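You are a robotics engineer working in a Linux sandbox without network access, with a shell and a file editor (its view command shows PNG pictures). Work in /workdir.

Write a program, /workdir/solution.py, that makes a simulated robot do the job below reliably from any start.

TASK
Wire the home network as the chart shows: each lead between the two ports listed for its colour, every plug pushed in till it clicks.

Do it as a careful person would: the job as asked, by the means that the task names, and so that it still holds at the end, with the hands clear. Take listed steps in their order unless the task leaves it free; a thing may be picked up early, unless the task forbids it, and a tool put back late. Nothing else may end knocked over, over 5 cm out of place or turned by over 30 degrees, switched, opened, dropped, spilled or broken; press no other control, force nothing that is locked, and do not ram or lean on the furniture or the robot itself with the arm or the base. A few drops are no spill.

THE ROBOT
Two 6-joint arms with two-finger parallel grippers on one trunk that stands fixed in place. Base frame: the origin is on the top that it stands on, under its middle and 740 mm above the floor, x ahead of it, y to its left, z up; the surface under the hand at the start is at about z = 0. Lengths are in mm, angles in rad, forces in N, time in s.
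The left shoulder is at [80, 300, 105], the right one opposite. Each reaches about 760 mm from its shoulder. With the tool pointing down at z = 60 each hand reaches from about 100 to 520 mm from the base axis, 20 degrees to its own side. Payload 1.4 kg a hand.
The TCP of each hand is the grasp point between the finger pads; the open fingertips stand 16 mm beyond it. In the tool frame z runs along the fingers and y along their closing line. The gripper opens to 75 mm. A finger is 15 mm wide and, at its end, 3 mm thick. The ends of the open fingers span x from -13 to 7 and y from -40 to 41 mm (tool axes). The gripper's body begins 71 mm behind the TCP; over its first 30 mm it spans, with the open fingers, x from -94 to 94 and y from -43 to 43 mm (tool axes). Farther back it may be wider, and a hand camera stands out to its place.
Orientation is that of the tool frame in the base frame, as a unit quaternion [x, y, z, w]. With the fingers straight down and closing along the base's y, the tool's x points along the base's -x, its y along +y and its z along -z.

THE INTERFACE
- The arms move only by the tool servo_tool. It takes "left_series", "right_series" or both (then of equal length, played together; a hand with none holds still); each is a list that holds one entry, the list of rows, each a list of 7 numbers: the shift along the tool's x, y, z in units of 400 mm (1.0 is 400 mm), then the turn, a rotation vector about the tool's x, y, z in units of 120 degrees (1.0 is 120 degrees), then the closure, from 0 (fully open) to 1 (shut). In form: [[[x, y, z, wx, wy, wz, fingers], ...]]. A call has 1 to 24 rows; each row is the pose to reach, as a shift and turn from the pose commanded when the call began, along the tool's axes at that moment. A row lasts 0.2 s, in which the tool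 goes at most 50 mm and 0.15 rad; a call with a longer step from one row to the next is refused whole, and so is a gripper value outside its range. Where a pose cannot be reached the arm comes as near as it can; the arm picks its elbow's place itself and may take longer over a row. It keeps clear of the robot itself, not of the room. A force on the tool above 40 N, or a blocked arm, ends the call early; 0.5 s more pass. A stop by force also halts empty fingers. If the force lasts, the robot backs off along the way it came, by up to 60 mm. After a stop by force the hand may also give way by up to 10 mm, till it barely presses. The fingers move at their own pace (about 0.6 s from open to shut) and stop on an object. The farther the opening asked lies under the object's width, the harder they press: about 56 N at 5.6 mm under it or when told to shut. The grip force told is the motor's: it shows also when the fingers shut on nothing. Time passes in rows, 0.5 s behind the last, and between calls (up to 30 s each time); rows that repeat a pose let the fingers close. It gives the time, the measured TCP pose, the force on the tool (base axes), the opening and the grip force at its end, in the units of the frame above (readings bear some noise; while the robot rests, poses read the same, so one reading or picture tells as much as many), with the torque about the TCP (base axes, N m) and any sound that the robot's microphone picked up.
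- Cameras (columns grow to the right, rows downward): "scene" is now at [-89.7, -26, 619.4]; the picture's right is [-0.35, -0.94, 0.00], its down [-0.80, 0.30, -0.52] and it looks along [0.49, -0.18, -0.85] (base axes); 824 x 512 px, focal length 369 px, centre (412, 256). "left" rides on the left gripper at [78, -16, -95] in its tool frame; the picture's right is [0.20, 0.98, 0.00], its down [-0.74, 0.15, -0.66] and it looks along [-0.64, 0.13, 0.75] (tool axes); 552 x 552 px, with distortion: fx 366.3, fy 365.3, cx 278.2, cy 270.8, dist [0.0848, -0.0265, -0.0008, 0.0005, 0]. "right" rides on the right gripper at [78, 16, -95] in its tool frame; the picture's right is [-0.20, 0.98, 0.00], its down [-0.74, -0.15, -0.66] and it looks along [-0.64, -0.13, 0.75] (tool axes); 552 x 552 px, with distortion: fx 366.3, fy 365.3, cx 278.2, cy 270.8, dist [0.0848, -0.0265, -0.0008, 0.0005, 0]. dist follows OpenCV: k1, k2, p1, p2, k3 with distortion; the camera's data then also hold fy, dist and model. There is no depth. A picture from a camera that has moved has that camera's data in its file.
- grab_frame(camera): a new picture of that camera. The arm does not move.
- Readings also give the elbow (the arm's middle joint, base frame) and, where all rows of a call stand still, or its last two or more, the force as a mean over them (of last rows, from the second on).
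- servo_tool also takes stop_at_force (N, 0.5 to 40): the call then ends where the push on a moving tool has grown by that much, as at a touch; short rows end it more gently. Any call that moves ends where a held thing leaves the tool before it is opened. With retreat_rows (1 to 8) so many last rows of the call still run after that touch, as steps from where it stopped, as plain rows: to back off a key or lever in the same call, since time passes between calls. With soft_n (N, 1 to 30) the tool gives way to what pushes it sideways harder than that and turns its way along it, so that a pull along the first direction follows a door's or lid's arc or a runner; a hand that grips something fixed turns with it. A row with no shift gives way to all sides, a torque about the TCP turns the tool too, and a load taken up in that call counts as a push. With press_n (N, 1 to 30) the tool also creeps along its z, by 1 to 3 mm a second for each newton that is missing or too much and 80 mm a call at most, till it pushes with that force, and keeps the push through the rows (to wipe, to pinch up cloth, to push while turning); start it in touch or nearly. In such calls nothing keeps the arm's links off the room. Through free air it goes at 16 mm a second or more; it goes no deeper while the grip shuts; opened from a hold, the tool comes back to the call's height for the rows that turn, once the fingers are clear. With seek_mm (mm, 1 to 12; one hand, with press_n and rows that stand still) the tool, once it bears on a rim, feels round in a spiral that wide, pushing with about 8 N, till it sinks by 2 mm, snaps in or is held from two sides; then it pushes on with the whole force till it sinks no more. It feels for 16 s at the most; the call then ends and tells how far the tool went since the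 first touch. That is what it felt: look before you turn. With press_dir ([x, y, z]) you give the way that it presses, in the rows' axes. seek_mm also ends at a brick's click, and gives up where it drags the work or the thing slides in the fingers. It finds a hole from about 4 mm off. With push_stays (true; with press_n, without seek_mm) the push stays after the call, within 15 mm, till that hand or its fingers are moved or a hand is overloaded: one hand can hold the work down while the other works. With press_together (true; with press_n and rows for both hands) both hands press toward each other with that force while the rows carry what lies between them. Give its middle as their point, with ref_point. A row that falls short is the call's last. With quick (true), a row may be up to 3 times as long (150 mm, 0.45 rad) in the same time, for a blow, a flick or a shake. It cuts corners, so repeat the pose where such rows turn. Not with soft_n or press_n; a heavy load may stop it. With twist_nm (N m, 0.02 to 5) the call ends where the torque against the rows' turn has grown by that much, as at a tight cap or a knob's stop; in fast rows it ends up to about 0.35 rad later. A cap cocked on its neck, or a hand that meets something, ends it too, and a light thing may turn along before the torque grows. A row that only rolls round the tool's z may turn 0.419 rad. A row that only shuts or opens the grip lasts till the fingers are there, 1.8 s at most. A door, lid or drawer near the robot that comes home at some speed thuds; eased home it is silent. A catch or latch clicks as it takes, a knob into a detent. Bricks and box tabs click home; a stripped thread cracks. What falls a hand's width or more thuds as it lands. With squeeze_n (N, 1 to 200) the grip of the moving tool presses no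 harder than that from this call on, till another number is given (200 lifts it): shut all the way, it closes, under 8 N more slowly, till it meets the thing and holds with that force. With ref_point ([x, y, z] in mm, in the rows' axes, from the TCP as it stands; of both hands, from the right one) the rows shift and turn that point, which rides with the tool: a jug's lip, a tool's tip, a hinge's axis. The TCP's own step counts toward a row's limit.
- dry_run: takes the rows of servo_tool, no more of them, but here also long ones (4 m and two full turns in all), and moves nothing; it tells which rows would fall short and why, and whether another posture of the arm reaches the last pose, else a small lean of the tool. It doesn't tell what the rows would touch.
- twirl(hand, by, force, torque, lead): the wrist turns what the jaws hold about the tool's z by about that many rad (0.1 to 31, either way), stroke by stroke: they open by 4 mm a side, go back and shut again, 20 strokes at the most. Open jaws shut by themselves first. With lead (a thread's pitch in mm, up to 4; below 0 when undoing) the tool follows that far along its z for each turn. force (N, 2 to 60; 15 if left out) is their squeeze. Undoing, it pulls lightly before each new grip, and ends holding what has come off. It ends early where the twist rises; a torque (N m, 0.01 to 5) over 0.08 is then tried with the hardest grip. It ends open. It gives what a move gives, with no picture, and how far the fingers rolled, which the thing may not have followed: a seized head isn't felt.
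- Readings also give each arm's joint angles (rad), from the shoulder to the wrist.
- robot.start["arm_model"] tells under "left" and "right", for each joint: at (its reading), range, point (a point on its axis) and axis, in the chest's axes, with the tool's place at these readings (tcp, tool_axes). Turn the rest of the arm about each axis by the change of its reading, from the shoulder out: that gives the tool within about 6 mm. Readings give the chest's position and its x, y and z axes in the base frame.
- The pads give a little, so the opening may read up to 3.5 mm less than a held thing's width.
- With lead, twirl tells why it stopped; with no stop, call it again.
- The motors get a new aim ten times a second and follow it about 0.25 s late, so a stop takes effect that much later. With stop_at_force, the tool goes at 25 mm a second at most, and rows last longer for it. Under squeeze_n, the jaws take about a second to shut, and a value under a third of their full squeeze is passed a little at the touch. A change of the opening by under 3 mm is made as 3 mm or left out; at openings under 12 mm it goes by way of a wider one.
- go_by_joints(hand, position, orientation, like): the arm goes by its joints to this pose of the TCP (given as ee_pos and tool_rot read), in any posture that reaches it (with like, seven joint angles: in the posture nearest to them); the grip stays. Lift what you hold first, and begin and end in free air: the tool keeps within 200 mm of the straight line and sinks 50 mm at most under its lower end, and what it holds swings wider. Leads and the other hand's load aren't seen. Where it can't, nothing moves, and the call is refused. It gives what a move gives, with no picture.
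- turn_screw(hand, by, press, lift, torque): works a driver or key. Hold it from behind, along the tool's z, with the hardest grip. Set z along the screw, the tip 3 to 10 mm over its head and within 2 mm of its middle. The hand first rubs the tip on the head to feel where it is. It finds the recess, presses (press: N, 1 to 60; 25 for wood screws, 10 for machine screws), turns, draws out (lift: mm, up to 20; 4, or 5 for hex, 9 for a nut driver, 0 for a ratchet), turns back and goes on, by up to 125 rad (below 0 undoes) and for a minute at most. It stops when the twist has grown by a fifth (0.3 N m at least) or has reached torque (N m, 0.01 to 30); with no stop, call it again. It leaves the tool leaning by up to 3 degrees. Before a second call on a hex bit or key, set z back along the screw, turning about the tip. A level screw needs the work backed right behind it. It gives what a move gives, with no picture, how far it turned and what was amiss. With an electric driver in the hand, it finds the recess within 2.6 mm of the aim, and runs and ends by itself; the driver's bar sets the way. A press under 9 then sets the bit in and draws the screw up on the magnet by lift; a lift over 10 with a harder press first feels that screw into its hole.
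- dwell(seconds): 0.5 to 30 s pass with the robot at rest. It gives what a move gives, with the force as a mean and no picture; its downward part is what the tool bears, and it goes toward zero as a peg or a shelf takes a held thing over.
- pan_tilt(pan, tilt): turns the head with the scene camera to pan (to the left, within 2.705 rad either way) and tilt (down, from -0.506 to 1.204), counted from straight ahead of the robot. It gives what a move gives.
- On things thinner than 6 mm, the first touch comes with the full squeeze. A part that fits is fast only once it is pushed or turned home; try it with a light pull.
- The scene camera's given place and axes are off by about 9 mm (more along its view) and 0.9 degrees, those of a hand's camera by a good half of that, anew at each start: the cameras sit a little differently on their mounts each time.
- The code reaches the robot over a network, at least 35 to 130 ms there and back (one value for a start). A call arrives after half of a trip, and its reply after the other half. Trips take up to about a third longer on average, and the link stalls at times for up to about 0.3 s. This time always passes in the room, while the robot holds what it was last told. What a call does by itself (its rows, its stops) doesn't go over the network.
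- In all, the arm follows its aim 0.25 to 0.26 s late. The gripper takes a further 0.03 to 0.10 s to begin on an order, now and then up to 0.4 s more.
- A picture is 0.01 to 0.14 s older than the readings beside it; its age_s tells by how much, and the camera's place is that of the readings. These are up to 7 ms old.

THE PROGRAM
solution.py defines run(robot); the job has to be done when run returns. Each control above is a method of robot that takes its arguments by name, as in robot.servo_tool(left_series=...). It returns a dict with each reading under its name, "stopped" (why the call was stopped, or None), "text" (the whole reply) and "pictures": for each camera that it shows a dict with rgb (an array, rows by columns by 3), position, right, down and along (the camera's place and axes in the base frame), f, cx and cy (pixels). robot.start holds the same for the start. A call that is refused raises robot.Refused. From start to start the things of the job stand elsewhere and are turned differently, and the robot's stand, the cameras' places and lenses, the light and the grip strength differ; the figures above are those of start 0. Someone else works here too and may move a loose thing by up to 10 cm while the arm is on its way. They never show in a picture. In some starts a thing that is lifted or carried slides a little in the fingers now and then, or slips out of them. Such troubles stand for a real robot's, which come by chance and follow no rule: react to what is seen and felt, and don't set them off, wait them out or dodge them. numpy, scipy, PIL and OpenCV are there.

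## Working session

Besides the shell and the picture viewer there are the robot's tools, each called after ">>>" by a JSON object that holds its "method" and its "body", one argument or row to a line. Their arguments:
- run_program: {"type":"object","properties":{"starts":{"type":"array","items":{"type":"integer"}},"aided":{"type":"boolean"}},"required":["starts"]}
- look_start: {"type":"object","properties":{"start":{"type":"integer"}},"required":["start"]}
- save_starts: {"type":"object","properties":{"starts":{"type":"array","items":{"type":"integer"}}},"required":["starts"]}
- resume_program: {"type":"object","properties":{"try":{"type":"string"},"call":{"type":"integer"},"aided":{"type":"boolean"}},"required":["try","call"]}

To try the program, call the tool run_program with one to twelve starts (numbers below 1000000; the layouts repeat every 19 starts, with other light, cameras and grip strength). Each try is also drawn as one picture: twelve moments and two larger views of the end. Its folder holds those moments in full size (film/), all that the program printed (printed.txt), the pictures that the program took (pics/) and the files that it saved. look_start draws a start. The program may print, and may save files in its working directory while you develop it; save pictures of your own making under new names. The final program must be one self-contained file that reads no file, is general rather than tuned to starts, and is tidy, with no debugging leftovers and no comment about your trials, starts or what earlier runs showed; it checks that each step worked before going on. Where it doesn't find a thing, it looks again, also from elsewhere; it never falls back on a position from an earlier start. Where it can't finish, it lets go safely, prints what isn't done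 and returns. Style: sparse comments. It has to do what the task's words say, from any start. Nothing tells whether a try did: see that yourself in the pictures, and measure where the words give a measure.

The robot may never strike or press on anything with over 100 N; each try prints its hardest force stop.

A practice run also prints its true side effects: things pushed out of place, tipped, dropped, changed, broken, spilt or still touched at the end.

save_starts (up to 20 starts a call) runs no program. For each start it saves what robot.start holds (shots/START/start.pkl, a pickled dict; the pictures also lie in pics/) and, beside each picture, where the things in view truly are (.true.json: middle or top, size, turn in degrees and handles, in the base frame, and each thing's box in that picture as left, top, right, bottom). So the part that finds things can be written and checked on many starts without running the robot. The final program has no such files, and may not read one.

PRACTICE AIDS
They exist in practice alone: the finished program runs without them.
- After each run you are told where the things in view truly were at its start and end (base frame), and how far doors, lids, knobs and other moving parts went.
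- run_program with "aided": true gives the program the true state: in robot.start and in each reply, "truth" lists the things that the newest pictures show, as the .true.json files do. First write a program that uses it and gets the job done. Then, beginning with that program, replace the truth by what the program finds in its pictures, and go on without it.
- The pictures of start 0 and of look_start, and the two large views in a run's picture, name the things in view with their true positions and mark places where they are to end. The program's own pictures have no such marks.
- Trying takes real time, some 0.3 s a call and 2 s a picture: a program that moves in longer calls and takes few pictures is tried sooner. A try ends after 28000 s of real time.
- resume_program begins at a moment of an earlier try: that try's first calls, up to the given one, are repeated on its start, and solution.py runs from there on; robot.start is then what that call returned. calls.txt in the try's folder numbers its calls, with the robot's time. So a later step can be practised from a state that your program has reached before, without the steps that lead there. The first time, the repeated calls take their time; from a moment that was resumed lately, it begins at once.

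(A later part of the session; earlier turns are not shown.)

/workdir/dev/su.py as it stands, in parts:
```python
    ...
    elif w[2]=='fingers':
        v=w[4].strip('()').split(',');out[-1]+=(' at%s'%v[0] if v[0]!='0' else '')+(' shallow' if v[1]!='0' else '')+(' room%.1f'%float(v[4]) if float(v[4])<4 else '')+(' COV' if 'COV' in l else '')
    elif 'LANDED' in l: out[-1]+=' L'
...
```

View /workdir/v/m.png

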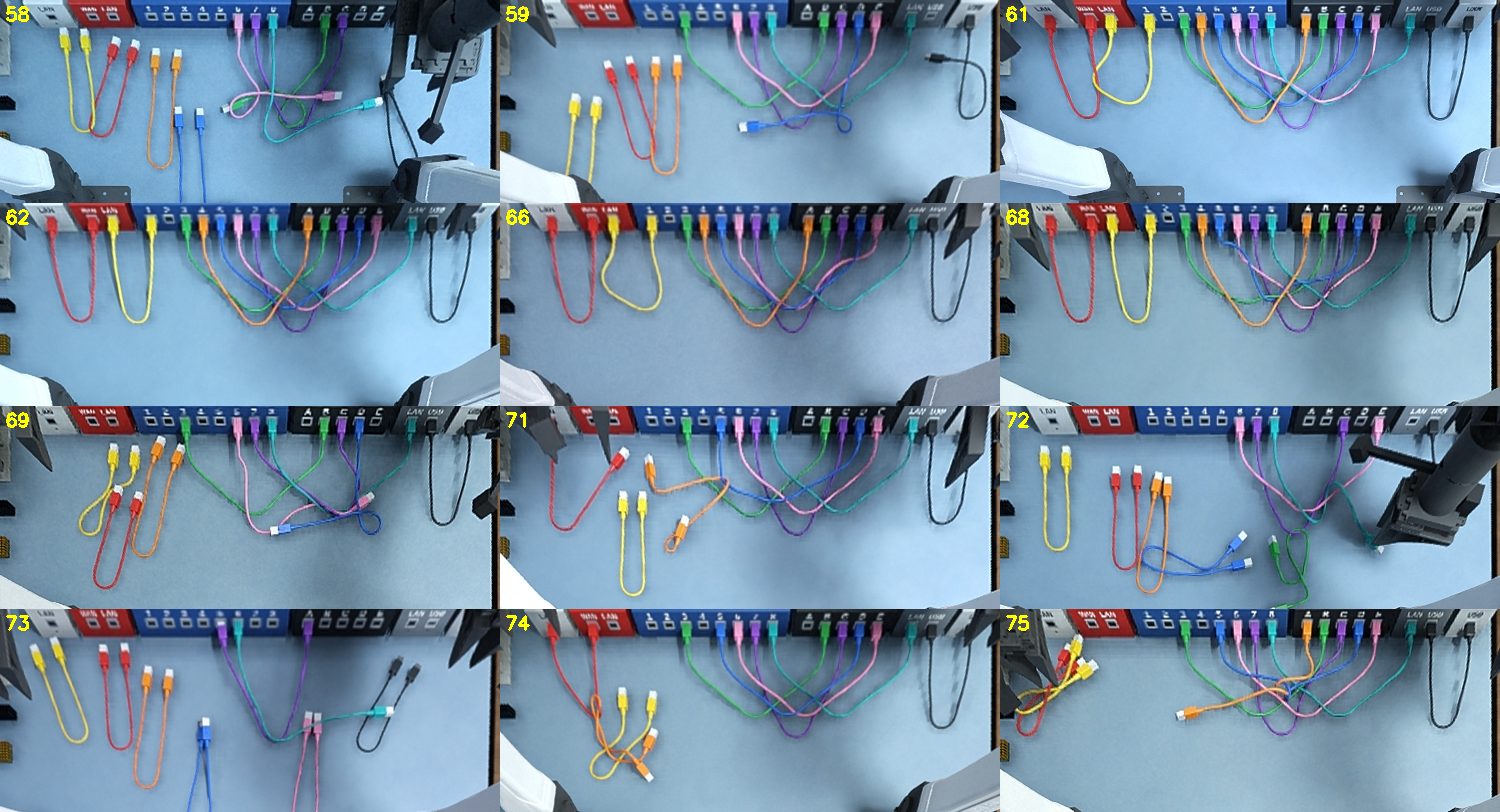

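```bash
cd /workdir/dev; grep -B22 -A6 "175 N" ../runs/037_start69/trace.txt | cut -c1-260; grep -n -E "^ *92[4-9]" ../runs/037_start69/calls.txt | cut -c1-400
```

```text
 877  413   locate -> (<-179.1 -193.1 4.8 | -51 -2 3>) 
 877  413   pick R pink <-179.1 -193.1 4.8 | -51 -2 3> (0.52,0.00) False ((0,False,0.00),(-2,False,0.20),(2,False,0.20),(4,False,0.40),(6,False,0.60))
 881  413    fingers -> (0,False,-3.25,18.30,-0.75) 
 881  413   pick MISHAP no room for the fingers
 881  413   move_plug pink <-179.1 -193.1 4.8 | -51 -2 3> None
 884  413    overview  -> None k=883
 884  413    pick R pink <-179.1 -193.1 4.8 | -51 -2 3> (0.52,0.00) False ANY
 888  413     fingers -> (0,True,0.00,24.80,5.46) 
 892  413     latch_up -> 3.19 
 893  442     shut R -> None w 13.3
 895  446    lay R <-144.0 -272.0 6.0 | -70 0 0>
 898  451  plug_end pink False
 898  451   locate pink
 911  451   locate -> (<-116.8 -210.6 2.1 | -32 1 4>) 
 911  451   pick R pink <-116.8 -210.6 2.1 | -32 1 4> (0.52,0.00) False ((0,False,0.00),(-2,False,0.20),(2,False,0.20),(4,False,0.40),(6,False,0.60))
 915  451    fingers -> (0,False,-3.00,18.80,-0.75) 
 915  451   pick MISHAP no room for the fingers
 915  451   move_plug pink <-116.8 -210.6 2.1 | -32 1 4> None
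 918  451    overview  -> None k=917
 918  451    pick R pink <-116.8 -210.6 2.1 | -32 1 4> (0.52,0.00) False ANY
 922  451     fingers -> (0,True,0.00,24.80,5.46) 
 926  451     latch_up -> 2.58 
 927  478      play -> False STOP stopped in row 4 (right hand): the force on the tool passed its limit at 175 N (the readings are from after the stop); the commanded pose is now the m
 927  478     shut R -> None w 2.7
 928  478      align R -> None 
 930  481    pick MISHAP the grip missed
 930  481   move_plug MISHAP the grip missed
 930  481  plug_end MISHAP the grip missed
 930  481  plug_end pink True
924:924 1955.4 s grab_frame
925:925 1958.4 s servo_tool
926:926 1959.1 s go_by_joints
927:927 1961.5 s servo_tool
928:928 1963.5 s servo_tool
929:929 1963.6 s grab_frame
```

```bash
cd /workdir/dev; python3 su.py 037_start58 0 70
```

```text
174 green R <-118 -114 6|-27 -2> ANY shallow w13.1 lay<-192 -112 6|0 0>
214 pink R <-31 -237 6|20 -1> ANY shallow w13.0 lay<-136 -248 6|0 0>
266 green L <-98 -74 5|-15 -1> ANY shallow w12.8 lay<-208 -96 6|0 0>
319 pink R <-117 -233 6|9 -1> ANY at-26 shallow L L L w1.6 lay<-168 -216 6|0 0>
400 green L <-174 -166 7|-56 -1> ANY at-46 shallow w2.2 lay<-168 -96 6|0 0>
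479 pink R <-161 -188 7|22 -1> h-22 ANY at-41 shallow w3.4 lay<-88 -256 6|0 0>
528 green L <-156 -137 6|-23 -1> ANY shallow w13.0 lay<-184 -80 6|0 0>
578 pink R <-98 -225 6|26 -2> ANY at15 shallow room2.4 w13.1 lay<-152 -232 6|0 0>
626 purple R <-65 -104 7|-21 -1> ANY shallow w13.1 lay<-112 -184 6|0 0>
672 purple R <-21 -66 5|-5 -1> at2 shallow w13.1 > sw7.*
714 purple R <-93 -221 6|-42 -2> at-2 shallow room3.5 w13.0 > paC.*
767 blue L <-76 29 4|5 -2> ANY shallow w13.0 lay<-184 48 6|0 0>
813 blue L <-118 -30 7|0 -1> ANY shallow w13.0 lay<-160 24 6|0 0>
856 green L <-222 -243 8|-84 -2> ANY shallow w12.8 lay<-192 -112 6|0 0>
887 green L <-320 -149 4|-131 2> shallow w13.3 > paB.*
935 green L <-229 -167 8|-89 -4> shallow w16.0 !!pick:grip missed
968 green R <-227 -168 5|-90 -6> light h180 ANY shallow w16.4 lay<-152 -416 6|-85 0>
1018 green R <-130 -380 1|-38 5> h-22 at-2 shallow room3.0 !!descend:fingers met some
1064 green R <-129 -381 1|-36 6> light ANY at-2 shallow STOP w18.4 !!pick:grip missed
1099 green R <-134 -383 4|-40 1> light h25 ANY shallow w13.3 lay<-224 8 6|100 0>
1197 green R <-141 -38 2|116 20> shallow w16.9 !!pick:grip missed
1305 green R <-139 -38 1|115 22> light h25 ANY shallow w16.9 lay<-176 0 6|85 0>
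1411 green R <-169 -40 6|130 0> h22 shallow room-1.7 !!pick:no room for fing
1429 green R <-169 -40 6|130 0> light h25 ANY shallow w17.3 lay<-128 0 6|70 0>
1474 green R <-147 -18 10|113 5> h22 shallow w17.3 !!pick:grip missed
1518 green R <-152 -21 8|119 11> light h-25 ANY shallow w13.3 lay<-200 8 6|85 0>
1616 green R <-167 -21 6|125 0> h-22 shallow room-1.7 !!pick:no room for fing
1633 green R <-167 -21 6|125 0> light h-25 ANY shallow w17.1 lay<-224 8 6|100 0>
1721 green R <-170 -25 5|119 7> h-22 shallow room-1.7 !!pick:no room for fing
1738 green R <-170 -25 5|119 7> light h-25 ANY shallow w16.6 lay<-176 0 6|85 0>
1779 pink R <-119 -215 7|17 -1> shallow w12.8 > sw6.*
1883 pink L <-212 -205 11|-112 2> ANY at15 shallow w16.7 lay<-144 -272 6|-70 0>
1922 pink R <-139 -241 3|-91 4> h22 shallow room-1.7 !!pick:no room for fing
1939 pink L <-139 -241 3|-91 4> ANY at15 shallow room4.0 w16.4 lay<-128 -288 6|-70 0>
1975 pink R <-133 -239 10|-88 0> h22 shallow room-1.7 !!pick:no room for fing
1992 pink L <-133 -239 10|-88 0> ANY at15 shallow room1.6 w16.6 lay<-160 -288 6|-70 0>
2029 pink R <-150 -230 7|-87 11> h22 shallow room-1.5 !!pick:no room for fing
2045 pink L <-150 -230 7|-87 11> ANY at15 shallow room3.9 w16.7 lay<-144 -304 6|-70 0>
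2087 pink R <-136 -235 8|-85 10> h22 shallow room-1.6 !!pick:no room for fing
2103 pink L <-136 -235 8|-85 10> ANY at15 shallow room2.6 w11.2 lay<-104 -288 6|-70 0>
2144 pink R <-112 -251 2|-84 -1> h22 shallow room-2.0 !!pick:no room for fing
2161 pink L <-112 -251 2|-84 -1> ANY at15 shallow room3.0 w10.8 lay<-136 -272 6|-70 0>
2200 pink R <-134 -239 3|-90 5> h22 shallow room-1.7 !!pick:no room for fing
2217 pink L <-134 -239 3|-90 5> ANY at15 shallow room2.4 w16.6 lay<-120 -304 6|-70 0>
2260 pink R <-128 -239 8|-82 7> h22 at2 shallow room-1.2 !!pick:no room for fing
2276 pink L <-128 -239 8|-82 7> ANY at15 shallow room2.4 w16.2 lay<-152 -288 6|-70 0>
2317 pink R <-143 -234 6|-87 9> h22 shallow room-1.2 !!pick:no room for fing
2333 pink L <-143 -234 6|-87 9> ANY at15 shallow room3.0 w16.7 lay<-104 -288 6|-70 0>
2371 pink R <-123 -247 12|-87 -2> h22 shallow room-1.7 !!pick:no room for fing
2387 pink L <-123 -247 12|-87 -2> ANY at15 shallow room1.0 w16.7 !!pick:grip missed
2426 pink R <-114 -250 1|-92 -3> h22 ANY shallow w0.0 !!pick:grip missed
2465 pink L <-119 -248 7|-83 -1> h22 ANY at15 shallow room2.2 COV w10.6 lay<-136 -272 6|-70 0>
2506 pink R <-134 -240 2|-89 4> h22 shallow room-1.7 !!pick:no room for fing
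2523 pink L <-134 -240 2|-89 4> h22 ANY at15 shallow room2.7 w10.6 lay<-128 -296 6|-70 0>
2558 teal R <-68 -436 7|-8 -1> shallow room2.1 w13.1 > sw8..*
2603 teal R <-124 -395 5|-83 3> ANY at4 shallow w13.3 lay<-136 -312 6|-70 0> !!move_plug:is out of reach !!move_plug:is out of reach
```

```bash
cd /workdir/dev; sed -i "s/v\[1\]!='0' else/v[1] not in('0','False') else/" su.py; for s in 59 69 71; do echo == $s; python3 su.py 037_start$s 0 60; done
```

```text
== 59
147 green R <-90 -108 5|3 -1> ANY shallow w12.5 lay<-216 -120 6|0 0>
ok 191 blu>lay pur>sw7 pur>paC
329 green R <-176 -99 3|-13 -2> w12.5 > paB.... !!plug_in:missed its port lay<-200 -104 6|0 0>
ok 415 gre>paB gre>lay gre>sw3 pin>sw6 pin>paE tea>sw8
663 black R <-35 -320 1|10 -0> ANY w14.8 lay<-144 -344 4|0 0> !!move_plug:is out of reach
1336 black R <-125 -372 4|-16 0> h22 at-2 w8.0 SIDE
1367 black R <-125 -372 4|-16 0> light at-2 room2.8 w8.0 SIDE roll<-74 -325 52|-30 0>
1505 black R <-98 -331 4|-60 -4> h22 !!pick:does not show we
1583 black R <-98 -331 4|-60 -4> h22 ANY at4 room3.3 w0.0 !!pick:grip missed
ok 1617 bla>lay
1778 black R <-180 -272 10|88 -4> h-22 room-2.0 COV !!pick:no room for fing
1796 black R <-180 -272 10|88 -4> h-22 ANY shallow w8.0 lay<-96 -400 4|0 0>
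ok 1922 bla>baUSB
2005 black R <-128 -375 1|122 3> h-22 w8.0 SIDE
2035 black R <-128 -375 1|122 3> light h-25 w8.0 SIDE roll<-61 -371 54|45 0>
2072 black R <-64 -395 3|97 -4> h-22 !!pick:does not show we
2128 black R <-64 -395 3|97 -4> light h-25 ANY L !!descend:fingers met some
2183 black R <-64 -391 4|90 0> light h-25 ANY L L L STOP w17.5 !!pick:grip missed
2268 black R <-68 -390 4|88 0> light h-25 ANY L L L w8.0 lay<-184 -296 4|100 0>
2372 black R <-119 -358 -2|118 -1> h-22 w8.4 SIDE !!turn_over:no room to roll 
2405 black R <-119 -358 -2|118 -1> light ANY w8.0 lay<-104 -304 4|70 0>
2578 black R <-117 -351 4|107 0> h-22 w8.0 SIDE
2607 black R <-117 -351 4|107 0> light w8.0 SIDE roll<-58 -382 52|45 0>
2645 black R <-54 -397 0|90 -1> !!fingers:no room for fing
2663 black R <-54 -397 0|90 -1> ANY at-41 w0.0 !!pick:grip missed
ok 2697 tea>seLAN blu>paD
2785 blue R <-209 -119 7|115 -5> at4 room-0.8 !!pick:no room for fing
2793 blue R <-209 -119 7|115 -5> ANY shallow w12.5 lay<-224 -56 6|100 0>
2821 blue R <-211 -84 6|112 -0> w12.9 > sw5.... push w12.5.... push w12.5.... !!plug_in:no click STOP MEND sw5 push w12.9.... push w12.5.... !!mend:no click (pop) lay<-70 -16 6|3 0>
2953 blue R <-74 -17 4|57 -4> h22 room-1.1 !!pick:no room for fing
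2970 blue R <-74 -17 4|57 -4> h22 ANY at12 shallow room1.4 w10.6 lay<-240 -40 6|100 0>
3009 blue R <-235 -45 10|102 0> h-22 w11.0 SIDE flank1.10 flank1.43
3066 blue R <-235 -45 10|102 0> light w11.0 SIDE roll<-192 -194 40|60 0>
3103 blue R <-201 -151 -0|108 -1> h-22 at2 room-0.2 !!pick:no room for fing
3120 blue R <-201 -151 -0|108 -1> h-22 ANY shallow w16.7 lay<-224 -56 6|100 0>
3160 blue R <-224 -53 3|105 1> h-22 w11.0 SIDE flank1.11 flank0.85
3219 blue R <-224 -53 3|105 1> light w11.0 SIDE roll<-191 -186 38|60 0>
3257 blue R <-192 -145 1|107 -1> h-22 at6 room-0.7 COV !!pick:no room for fing
3274 blue R <-192 -145 1|107 -1> h-22 ANY shallow COV w0.0 !!pick:grip missed
3305 blue R <-198 -141 5|100 4> light ANY at6 w17.1 lay<-192 -48 6|85 0>
3342 blue R <-188 -47 1|99 -0> w11.0 SIDE
== 69
ok 267 gre>lay pur>sw7
358 purple R <-10 -230 5|-31 -4> room1.2 w12.9 > paC.*
ok 413 blu>lay gre>paB gre>lay gre>sw3 pin>lay pin>sw6
877 pink R <-179 -193 5|-51 -2> room-0.8 !!pick:no room for fing
884 pink R <-179 -193 5|-51 -2> ANY shallow w13.3 lay<-144 -272 6|-70 0>
911 pink R <-117 -211 2|-32 1> room-0.8 !!pick:no room for fing
918 pink R <-117 -211 2|-32 1> ANY shallow STOP w2.7 !!pick:grip missed
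941 pink L <-155 -211 1|-45 1> ANY shallow w13.3 lay<-128 -288 6|-70 0>
977 pink R <-108 -216 2|-32 2> h22 room-1.0 !!pick:no room for fing
984 pink L <-108 -216 2|-32 2> ANY at4 room-0.8 w13.3 lay<-104 -288 6|-70 0>
1016 pink R <-99 -228 1|-30 3> h22 room-1.5 !!pick:no room for fing
1023 pink L <-99 -228 1|-30 3> ANY at2 room-0.8 L L L w0.0 !!pick:grip missed
1054 pink R <-102 -227 4|-29 1> h22 ANY room-1.4 w0.0 !!pick:grip missed
1079 pink L <-98 -223 1|-31 1> h22 ANY room-1.7 w13.3 lay<-160 -288 6|-70 0>
1114 pink R <-139 -219 2|-42 -1> h-22 room-1.7 !!pick:no room for fing
1131 pink L <-139 -219 2|-42 -1> h22 ANY shallow w12.9 lay<-144 -272 6|-70 0>
1161 pink R <-126 -219 2|-37 -0> h-22 w4.3 !!pick:grip missed
ok 1197 pin>lay
1233 pink R <-112 -220 -0|-31 5> h-22 COV w13.3 > paE !!plug_in:has shifted betw lay<-104 -288 6|-70 0>
1285 pink R <-84 -221 4|-26 -2> room-0.8 COV !!pick:no room for fing
ok 1303 pin>lay
1329 teal R <-6 -457 5|-35 -4> room1.2 w12.9 > sw8.*
ok 1377 tea>lay
1428 teal R <-118 -332 1|-72 2> ANY shallow w12.9 lay<-152 -328 6|-70 0>
1477 black R <-132 -351 1|-7 2> room1.2 w15.2 > baUSB..*
1603 black R <-135 -254 -1|71 -1> room-0.8 COV !!pick:no room for fing
1611 black R <-135 -254 -1|71 -1> ANY shallow COV w14.8 lay<-184 -296 4|100 0>
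1638 black R <-181 -279 -1|97 -0> at4 room-0.8 !!pick:no room for fing
1656 black R <-181 -279 -1|97 -0> ANY at8 shallow w15.2 lay<-136 -288 4|85 0>
1694 black R <-134 -274 -1|83 1> room-0.8 COV !!pick:no room for fing
1712 black R <-134 -274 -1|83 1> ANY at12 shallow COV w15.2 lay<-160 -296 4|85 0>
2182 black R <-181 -294 15|86 2> at6 room-0.3 COV !!pick:no room for fing
2203 black R <-181 -294 15|86 2> ANY at12 shallow COV w14.8 lay<-104 -296 4|70 0>
2412 black R <-98 -281 1|69 2> room-0.3 COV !!pick:no room for fing
ok 2429 bla>lay bla>seUSB pin>lay
2574 pink R <-136 -281 1|-63 3> light ANY shallow w13.3 lay<-168 -312 6|-70 0>
2619 pink R <-126 -285 1|-53 5> light ANY shallow w13.3 lay<-160 -360 6|-85 0>
2655 pink L <-119 -288 2|-48 1> h-22 ANY at-2 room0.8 w13.3 lay<-168 -280 6|-70 0>
ok 2702 tea>seLAN
3022 blue R <-165 8 12|3 -10> room-0.3 !!pick:no room for fing
3039 blue L <-165 8 12|3 -10> ANY at-46 room1.2 w2.3 lay<-168 -24 6|0 0>
3082 blue R <-172 -22 7|-2 -0> w12.9 > paD...... !!plug_in:missed its port lay<-200 24 6|0 0>
3171 blue R <-191 -22 5|-22 -2> h22 w12.5 > paD...... !!plug_in:missed its port lay<-168 24 6|0 0>
3264 blue R <-154 21 4|-1 -2> h22 at2 room3.0 w12.9 > paD..
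== 71
ok 165 gre>lay pur>sw7 pur>paC blu>lay
373 green R <-175 -81 5|6 -1> room0.7 w12.9 > paB*
ok 424 gre>lay gre>sw3 pin>lay pin>sw6 pin>paE
657 teal R <-168 -426 5|-13 -3> w4.2 !!pick:grip missed
ok 682 tea>lay
705 teal R <-156 -432 4|0 -3> h22 at2 room1.9 w12.9 > sw8*
ok 747 bla>baUSB bla>seUSB
837 teal R <-167 -357 3|-89 -1> h22 at-2 w13.7 > seLAN...... !!plug_in:missed its port lay<-176 -320 6|-85 0>
ok 920 tea>seLAN blu>lay
999 blue R <-199 -3 5|-21 -3> w12.9 > paD.... !!plug_in:missed its port STOP lay<-60 -264 6|-8 0> STOP !!lay:slipped short:paD=3.61 MEND paD push w12.9*
1095 blue R <-139 15 6|75 -1> h22 room-2.0 !!pick:no room for fing
1103 blue R <-139 15 6|75 -1> h22 ANY shallow room1.8 w0.0 !!pick:grip missed
1137 blue R <-143 17 6|79 -1> h-22 ANY room3.1 w12.9 lay<-224 -56 6|100 0>
1176 blue R <-220 -45 2|95 3> h-22 room-0.9 !!pick:no room for fing
1184 blue R <-220 -45 2|95 3> h-22 ANY shallow STOP w3.0 !!pick:grip missed
1211 blue R <-186 -40 4|89 0> light ANY shallow w12.9 lay<-240 -40 6|100 0>
1240 blue R <-242 -37 1|103 0> room-0.8 !!pick:no room for fing
1248 blue R <-242 -37 1|103 0> light ANY shallow w12.9 lay<-192 -48 6|85 0>
1276 blue R <-196 -41 3|90 -0> room0.7 w0.0 !!pick:grip missed
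1304 blue R <-199 -38 3|91 2> light h25 ANY shallow w12.9 lay<-248 -64 6|100 0>
1338 blue R <-250 -58 1|105 0> h22 room-1.7 !!pick:no room for fing
1347 blue R <-250 -58 1|105 0> light h25 ANY shallow w13.3 lay<-264 -48 6|100 0>
1375 blue R <-268 -45 1|114 -0> h22 at6 room2.6 w12.9 > sw5...*
1446 orange R <-198 28 4|106 2> w12.9 INV
1466 orange R <-198 28 4|106 2> light w13.3 INV roll<-175 -10 36|60 0>
1497 orange R <-173 5 7|94 1> w12.9 INV
1517 orange L <-173 5 7|94 1> light h-25 w13.3 INV roll<-184 26 43|0 0>
1647 orange R <-176 26 9|26 -5> w16.7 !!pick:grip missed
ok 1680 ora>lay
1829 orange R <-323 -63 4|178 -1> h-22 w13.7 INV
1849 orange R <-323 -63 4|178 -1> light w12.9 INV roll<-221 -59 46|15 0>
1880 orange R <-236 -4 4|61 -0> h22 w13.7 INV
1901 orange R <-236 -4 4|61 -0> light w12.9 INV roll<-174 -46 52|15 0>
1932 orange R <-182 4 9|25 -8> h22 at-2 w13.3 INV
1953 orange L <-182 4 9|25 -8> light w12.9 INV roll<-159 100 36|15 0>
ok 1999 ora>lay
2148 orange L <-223 -118 7|165 -4> light h25 ANY at15 w13.3 lay<-152 112 6|0 0>
ok 2249 ora>lay ora>lay ora>lay ora>lay
2552 orange L <-155 45 4|-45 1> h22 ANY shallow w11.0 lay<-184 80 6|0 0>
ok 2591 yel>lay
2649 yellow L <-143 279 6|36 -2> ANY shallow w12.9 lay<-120 168 6|0 0>
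ok 2697 red>moLAN
```

```bash
cd /workdir/dev; cat sur.py; cat hv.py; cat trace_.py; cat base.py 2>/dev/null | head -40
```

```text
# python3 sur.py RUN:k ... : surroundings masks
from hov import *
ims=[];lab=[]
for a in sys.argv[1:]:
    run,*ks=a.split(':')
    for k,c,P,v in hovers(run):
        if ks and str(k) not in ks: continue
        B,h=fit_lying(v,c,P)
        S=Surroundings(v,c,B,{},c=='black')
        xs, ys = np.arange(-100, 20, 0.5), np.arange(-40, 40.1, 0.5)
        pts=grid_on(level(B),xs,ys,3-shape_of(c).rest)
        im=np.clip(sample(v.rgb,v.project(pts)),0,255)[::-1,::-1,::-1].astype(np.uint8)
        m=np.dstack([S.own*200,S.low*130,S.high*255])[::-1,::-1].astype(np.uint8)
        print(run,k,c,short(B),short(h),short(S.fingers(FIRM[0],AT_REAR)),short(S.fingers(LIGHT[0],AT_REAR)),short(S.fingers(FIRM[0],ANYWHERE)))
        ims.append(cv2.resize(np.hstack([im,m]),None,fx=1.3,fy=1.3));lab.append(f'{run[9:]}:{k}')
tile(ims[:12],3,labels=lab)
# python3 hv.py cols size RUN:k ... : the hover picture that follows pick line k, with the present fit
from hov import *
cols,size=int(sys.argv[1]),int(sys.argv[2]);ims=[];lab=[]
for a in sys.argv[3:]:
    run,*ks=a.split(':');run=run if '_' in run else os.environ.get('R','034')+'_start'+run;H=list(hovers(run))
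    for k0 in ks:
        k,c,P,v=next(h for h in H if h[0]>int(k0));B,h=fit_lying(v,c,P)
        print(run,k,c,short(P),short(B),short(h));ims.append(draw(v,c,B,half=int(os.environ.get('H',110)),size=size));lab.append(f'{run[9:]}:{k}')
    import view;view._c.clear()
tile(ims,cols,labels=lab)
import pickle,time,sys,glob,numpy as np
np.set_printoptions(precision=2,suppress=True,linewidth=220)
class Handover(BaseException): pass
def entries(run):
    for name in sorted(glob.glob(sorted(glob.glob(f'/workdir/runs/{run}*'),key=len)[0]+'/log*.pkl')):
        f=open(name,'rb')
        try:
            while 1: yield pickle.load(f)
        except (EOFError,pickle.UnpicklingError): pass
def unpack(r):
    import cv2
    if r.get('pictures'): r={**r,'pictures':{c:{**p,'rgb':cv2.imdecode(p['rgb'],1) if p['rgb'].ndim<3 else p['rgb']} for c,p in r['pictures'].items()}}
    return r
class Proxy:
    """replay=(run,n): the first n calls are answered from that run's log; stop=True raises Handover after them."""
    def __init__(s,robot,replay=None,stop=False,out='log00.pkl',limit=2000):
        s.limit=limit;s.part=0
        s._r=robot; s.Refused=robot.Refused if robot else ZeroDivisionError; s.calls=0; s.n=0; s.upto=0; s.stop=stop; s.off=0
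        if replay:
            s.src=entries(replay[0]); s.start=next(s.src)[2]; s.upto=replay[1]
        else: s.start=robot.start
        s.f=open(out,'wb'); s.put(('start',None,s.start))
    def put(s,e):
        pickle.dump(e,s.f); s.f.flush(); s.n+=1
        if s.f.tell()>36e6: s.part+=1;s.f=open('log%02d.pkl'%s.part,'wb')
    def __getattr__(s,name):
        def call(**kw):
            if s.calls<s.upto:
                e=next(s.src)
                while e[0] in('plug','note'): e=next(s.src)
                if e[0]!=name: raise SystemExit(f'REPLAY DIVERGED at call {s.calls+1}: {e[0]} vs {name}')
                if e[1]!=kw and not s.off: s.off=1; print('REPLAY ARGS DIFFER at call',s.calls+1)
                s.calls+=1; s.put(e)
                if 'refused' in e[2]: raise s.Refused(e[2]['refused'])
                s.last=unpack(e[2]); return s.last
            if s.stop:
                s.stop=False; print('HANDOVER'); raise Handover()
            s.calls+=1
            try: r=getattr(s._r,name)(**kw)
            except s.Refused as x: s.put((name,kw,{'refused':str(x)})); raise
            s.last=r
            rr=dict(r)
            if r.get('clock',0)>s.limit: s.limit=1e9;raise Handover()
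            if rr.get('pictures'):
                import cv2
                rr['pictures']={c:{**p,'rgb':cv2.imencode('.png',p['rgb'],[cv2.IMWRITE_PNG_COMPRESSION,1])[1]} for c,p in r['pictures'].items()}
            s.put((name,kw,rr))
            return r
        return call
import numpy as np, pickle, time, os
from scipy.spatial.transform import Rotation as Rot
np.set_printoptions(precision=2, suppress=True, linewidth=200)
DOWN=np.diag([-1.,1.,-1.])
def orient(yaw=0,pitch=0,roll=0):
    # pitch>0: fingers point forward; roll about the forward axis
    return Rot.from_euler('ZXY',[yaw,roll,-pitch],degrees=True).as_matrix()@DOWN
def angles(R):
    y,r,p=Rot.from_matrix(R@DOWN).as_euler('ZXY',degrees=True)
    return np.array([y,-p,r])
class Rig:
    def __init__(s,robot):
        s.robot=robot; s.r=dict(robot.start); s.log=[]; s.grip={'left':0.,'right':0.}
        s.log.append(('start',None,robot.start))
    def call(s,name,**kw):
        t=time.time()
        r=getattr(s.robot,name)(**kw)
        s.log.append((name,kw,r)); s.r.update(r); s.dt=time.time()-t
        return r
    def pose(s,h):
        return np.array(s.r[h+'_ee_pos'],float),Rot.from_quat(s.r[h+'_tool_rot']).as_matrix()
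    def show(s,h,tag=''):
        p,R=s.pose(h); r=s.r
        print(f"[{len(s.log)-1}] {tag} t={r['clock']:.1f} dt={s.dt:.1f}",h,p,angles(R),'F',r[h+'_ft_force'],'T',r[h+'_ft_torque'],'w',r[h+'_width'],r[h+'_gripper_force'],'stop',r['stopped'],'pics',list(r.get('pictures') or []))
    def rows(s,h,p,R,step=30,turn=0.12,hold=0,grip=None):
        p0,R0=s.pose(h)
        if p is None:p=p0
        if R is None:R=R0
        d=R0.T@(np.array(p)-p0); w=Rot.from_matrix(R0.T@R).as_rotvec()
        n=max(1,int(np.ceil(max(np.linalg.norm(d)/step,np.linalg.norm(w)/turn))))
        if grip is not None: s.grip[h]=grip
        rows=[[*(d*k/n/400),*(w*k/n/(2*np.pi/3)),s.grip[h]] for k in range(1,n+1)]
        rows+= [rows[-1]]*hold
        return [[float(x) for x in r] for r in rows]
    def move(s,h,p=None,R=None,step=30,turn=0.12,hold=0,grip=None,**kw):
        return s.call('servo_tool',**{h+'_series':[s.rows(h,p,R,step,turn,hold,grip)]},**kw)
    def shift(s,h,d,**kw):
        return s.move(h,s.pose(h)[0]+np.array(d),None,**kw)
    def save(s):
        pickle.dump(s.log,open('log.pkl','wb'))
```

```bash
cd /workdir/dev; cat hov.py view.py; R=037 H=150 python3 hv.py 4 370 71:1176:1240:1338:1095 69:877:911:1016:1603 58:1411:1922:1197:935
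```

```text
# refit hover pictures: python3 hov.py RUN[:k]...
from view import *
from sol import *
import sol,re
from har import short
def hovers(run):
    L=log(run)
    for l in open(glob.glob(f'/workdir/runs/{run}*')[0]+'/trace.txt'):
        w=l.split()
        if w[2]=='pick' and w[3] in('L','R'):
            n=[float(x) for x in re.search(r'<(.*?)>',l).group(1).replace('|','').split()]
            note=next((e for e in L[int(w[0]):int(w[0])+8] if e[0]=='note' and e[1]!='scene' and e[1]>int(w[0])),None)
            if note is None: continue
            k=note[1];v=View(pic(run,k));v.T=note[2]['T'];hide_fingers(v,note[2]['mount'],note[2]['width']);balance(v)
            yield k,w[4],shift(*n[:3])@turn(*np.array(n[3:])*DEG),v
def draw(v,c,P,good=None,half=70,size=280):
    im=np.clip(v.rgb[:,:,::-1],0,255).astype(np.uint8);ctr=v.project(middle_of(P)[None])[0];x,y=np.clip(np.round(ctr-half).astype(int),0,552-2*half)
    im=cv2.resize(im[y:y+2*half,x:x+2*half],(size,size),interpolation=cv2.INTER_CUBIC);s=size/2/half
    T=inv(v.T)@P
    for u in v.pixels(carry(T,plug_outline(shape_of(c),T)[:,:3])): cv2.circle(im,tuple(np.round((u-(x,y)+.5)*s).astype(int)),1,(0,255,0),-1)
    return im
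if __name__=='__main__':
  ims=[];lab=[]
  for a in sys.argv[1:]:
    run,*ks=a.split(':')
    for k,c,P,v in hovers(run):
        if ks and str(k) not in ks: continue
        A,_,g=fit_plug(v,c,P,P,LYING,(6,)+FINE,18);B,h=fit_lying(v,c,P)
        if ks or not np.allclose(A,B) or g.mean()<0.55:
            print(run,k,c,short(A),short(g),short(B),short(h));ims.append(draw(v,c,B));lab.append(f'{run[9:]}:{k}')
  if ims: tile(ims[:24],6,labels=lab)
import cv2,numpy as np,sys,glob,pickle
import os
_c={}
def log(run):
    if run not in _c:
        from trace_ import entries
        _c[run]=list(entries(run))
    return _c[run]
def pic(run,k,cam=None):
    P=log(run)[k][2]['pictures']
    p=P[cam] if cam else list(P.values())[0]
    if p['rgb'].ndim<3: p={**p,'rgb':cv2.imdecode(p['rgb'],1)}
    return p
def img(run,k,cam=None):
    im=pic(run,k,cam)['rgb'][:,:,::-1]
    return np.ascontiguousarray(im[::-1,::-1] if im.shape[0]==552 else im)
def crop(im,x,y,w,h,s):
    return cv2.resize(im[y:y+h,x:x+w],None,fx=s,fy=s,interpolation=cv2.INTER_CUBIC)
def tile(ims,cols,out='/workdir/v/m.png',labels=None):
    H=max(i.shape[0] for i in ims);W=max(i.shape[1] for i in ims)
    ims=[cv2.copyMakeBorder(i,0,H-i.shape[0],0,W-i.shape[1],0) for i in ims]
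    if labels:
        for i,l in zip(ims,labels): cv2.putText(i,str(l),(5,20),0,0.6,(0,255,255),2)
    while len(ims)%cols: ims.append(np.zeros_like(ims[0]))
    cv2.imwrite(out,np.vstack([np.hstack(ims[i:i+cols]) for i in range(0,len(ims),cols)]))
if __name__=='__main__':
    run=sys.argv[1];cols=int(sys.argv[2]);sc=float(sys.argv[3]);ks=[]
    for a in sys.argv[4:]:
        if '-' in a: lo,hi=map(int,a.split('-')); ks+=[k for k in range(lo,min(hi+1,len(log(run)))) if log(run)[k][2].get('pictures')]
        else: ks.append(int(a))
    ims=[img(run,k) for k in ks]
    ims=[cv2.resize(i,None,fx=sc*552/i.shape[1],fy=sc*552/i.shape[1],interpolation=cv2.INTER_AREA) for i in ims]
    tile(ims,cols,labels=ks)
037_start71 1179 blue <-220.2 -45.3 1.9 | 95 3 -1> <-220.0 -50.9 6.0 | 99 0 0> 61/62
037_start71 1243 blue <-241.5 -36.7 1.4 | 103 0 -5> <-239.0 -44.9 6.0 | 103 0 0> 50/53
037_start71 1341 blue <-250.0 -57.7 1.3 | 105 0 -5> <-244.1 -65.2 6.0 | 104 0 0> 53/59
037_start71 1098 blue <-138.7 14.9 6.0 | 75 -1 -1> <-135.0 9.1 6.0 | 75 0 0> 53/56
037_start69 879 pink <-179.1 -193.1 4.8 | -51 -2 3> <-180.0 -186.8 6.0 | -50 0 0> 45/54
037_start69 913 pink <-116.8 -210.6 2.1 | -32 1 4> <-120.0 -208.3 6.0 | -29 0 0> 48/54
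037_start69 1018 pink <-99.2 -228.3 1.1 | -30 3 1> <-104.7 -227.6 6.0 | -31 0 0> 46/52
037_start69 1606 black <-135.4 -253.5 -0.6 | 71 -1 3> <-140.1 -259.8 4.5 | 76 0 0> 41/47
037_start58 1414 green <-169.4 -39.5 6.0 | 130 0 0> <-173.9 -37.8 8.0 | 123 7 -8> 54/55
037_start58 1925 pink <-139.0 -240.8 3.2 | -91 4 -7> <-142.6 -242.9 6.9 | -87 5 7> 55/56
037_start58 1200 green <-141.4 -37.9 1.5 | 116 20 -21> <-146.2 -34.9 4.8 | 122 9 27> 55/59
037_start58 938 green <-228.6 -167.1 8.2 | -89 -4 2> <-230.6 -165.6 6.0 | -85 0 0> 53/56
```

View /workdir/v/m.png

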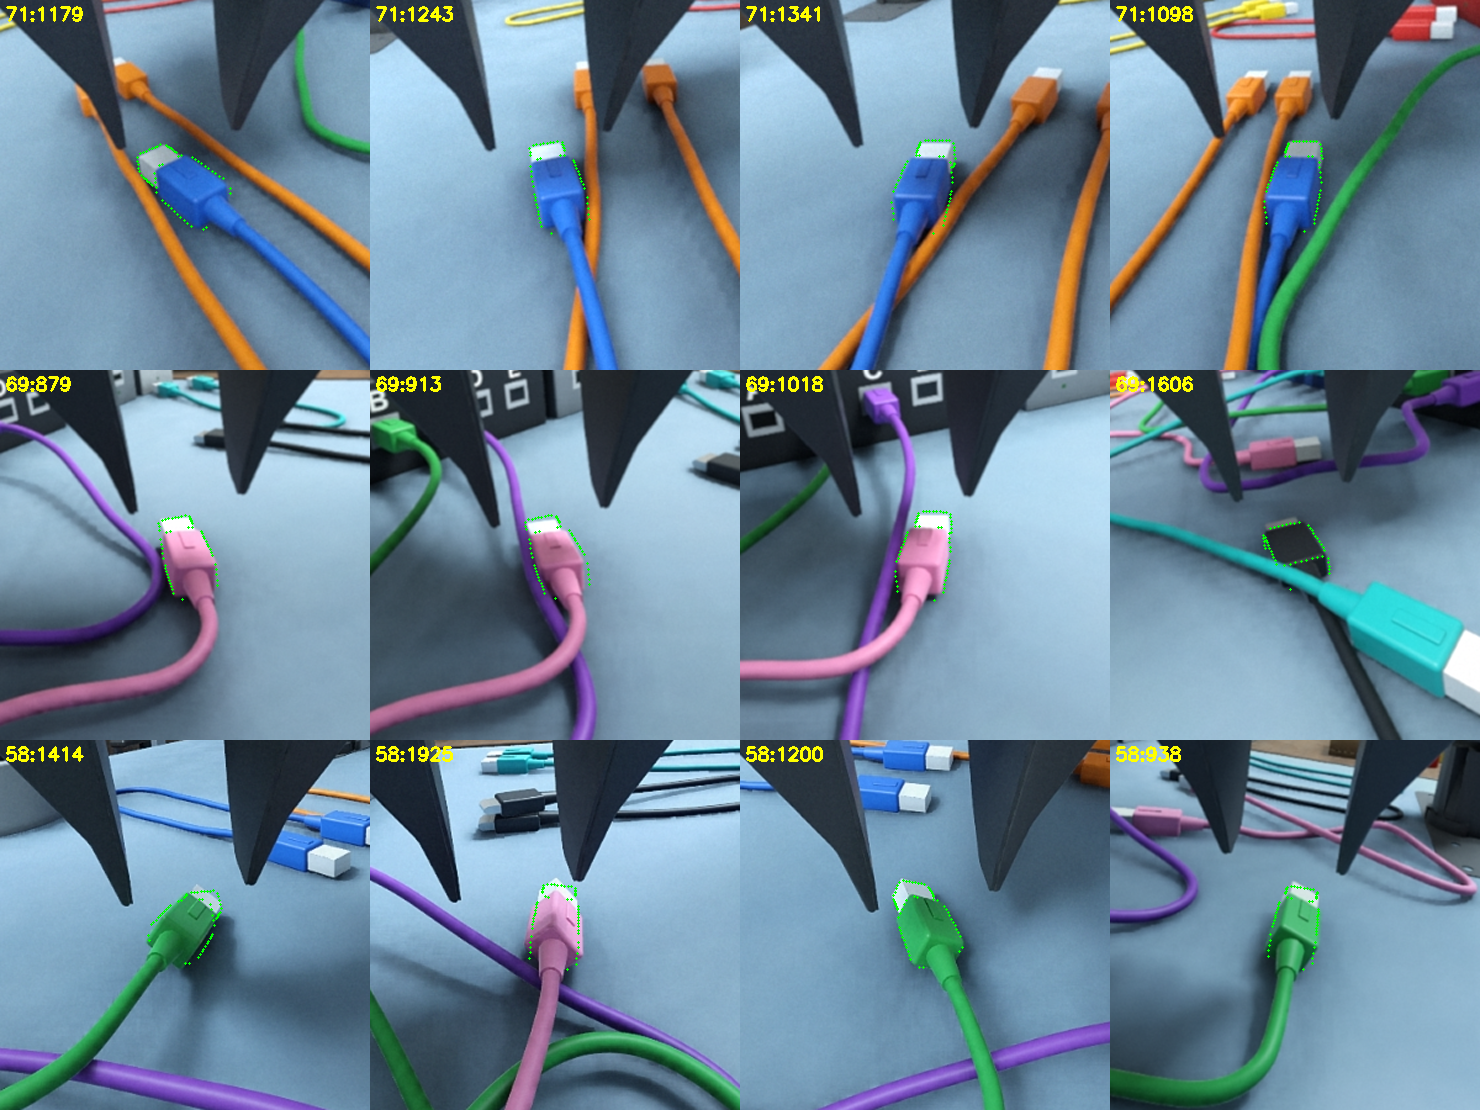

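```bash
cd /workdir/dev; cat sc.py; grep overview ../runs/037_start58/trace.txt | awk '{print $NF}' | tr '\n' ' ' | cut -c1-600; for r in 031 032 033; do for d in ../runs/${r}_*; do echo -n "${d##*/} "; grep -h plugged $d/printed.txt | cut -c1-150; done; done; python3 -c "import mujoco" ; which gcc g++ cc; python3 -c "import numba"
```

```text
# python3 sc.py RUN cols k... : the table from the scene camera, enlarged (default: all scene pictures)
from view import *
from sol import View
run=sys.argv[1];L=log(run);cols=int(sys.argv[2]);ks=list(map(int,sys.argv[3:])) or [k for k in range(len(L)) if L[k][0]=='grab_frame' and L[k][1]['camera']=='scene']
head=next(e[2]['T'] for e in L if e[0]=='note' and e[1]=='scene')
Y=list(map(float,os.environ.get('Y','400 -540').split()));s=1380/cols/(Y[0]-Y[1])
x,y=np.meshgrid(np.arange(50,-330,-1/s),np.arange(Y[0],Y[1],-1/s),indexing='ij');ims=[]
for k in ks:
    v=View(pic(run,k));v.T=head;uv=v.project(np.dstack([x,y,0*x+4])).astype(np.float32)
    ims.append(np.clip(cv2.remap(v.rgb,uv,None,cv2.INTER_CUBIC),0,255)[...,::-1].astype(np.uint8))
tile(ims,cols,labels=ks)
k=147 k=173 k=213 k=265 k=318 k=399 k=478 k=527 k=577 k=625 k=747 k=766 k=812 k=855 k=967 k=1063 k=1098 k=1304 k=1428 k=1517 k=1632 k=1737 k=1764 k=1882 k=1938 k=1991 k=2044 k=2102 k=2160 k=2216 k=2275 k=2332 k=2386 k=2425 k=2464 k=2522 k=2590 k=2602 k=2659 k=2835 k=2906 k=3334 k=3336 
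031_start13 031_start22 031_start3 031_start8 032_start13 plugged 2 failures {}
032_start14 plugged 2 failures {}
032_start22 plugged 0 failures {'orange': 1}
032_start27 plugged 3 failures {'black': 15}
032_start3 plugged 0 failures {}
032_start32 plugged 2 failures {}
032_start8 plugged 3 failures {'black': 14}
033_start13 plugged 2 failures {}
033_start22 plugged 2 failures {}
033_start27 plugged 4 failures {'yellow': 2, 'orange': 3, 'black': 13}
033_start3 plugged 0 failures {'orange': 48}
033_start41 plugged 0 failures {'orange': 3}
033_start8 plugged 5 failures {'black': 15}which: no gcc in (/usr/local/sbin:/usr/local/bin:/usr/sbin:/usr/bin:/sbin:/bin)
which: no g++ in (/usr/local/sbin:/usr/local/bin:/usr/sbin:/usr/bin:/sbin:/bin)
which: no cc in (/usr/local/sbin:/usr/local/bin:/usr/sbin:/usr/bin:/sbin:/bin)
Traceback (most recent call last):
  File "<string>", line 1, in <module>
    import numba
ModuleNotFoundError: No module named 'numba'
```

```bash
cd /workdir/dev; Y="120 -460" python3 sc.py 037_start58 4 173 213 265 318 399 478 527 577 625 747 855 967 1063 1304 1764 1882;  for d in ../runs/02[3-9]_*; do echo -n "${d##*/} "; grep -h plugged $d/printed.txt | cut -c1-100; done
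```

```text
023_start0 024_start0 024_start13 024_start14 024_start23 024_start3 024_start8 025_start0 026_start0 027_start0 027_start3 027_start5 028_start0 plugged 4 mishaps 21 no click 2
028_start5 plugged 4 mishaps 13 no click 1
029_start0 plugged 18 mishaps 0 no click 0
029_start5 plugged 15 mishaps 45 no click 0
```

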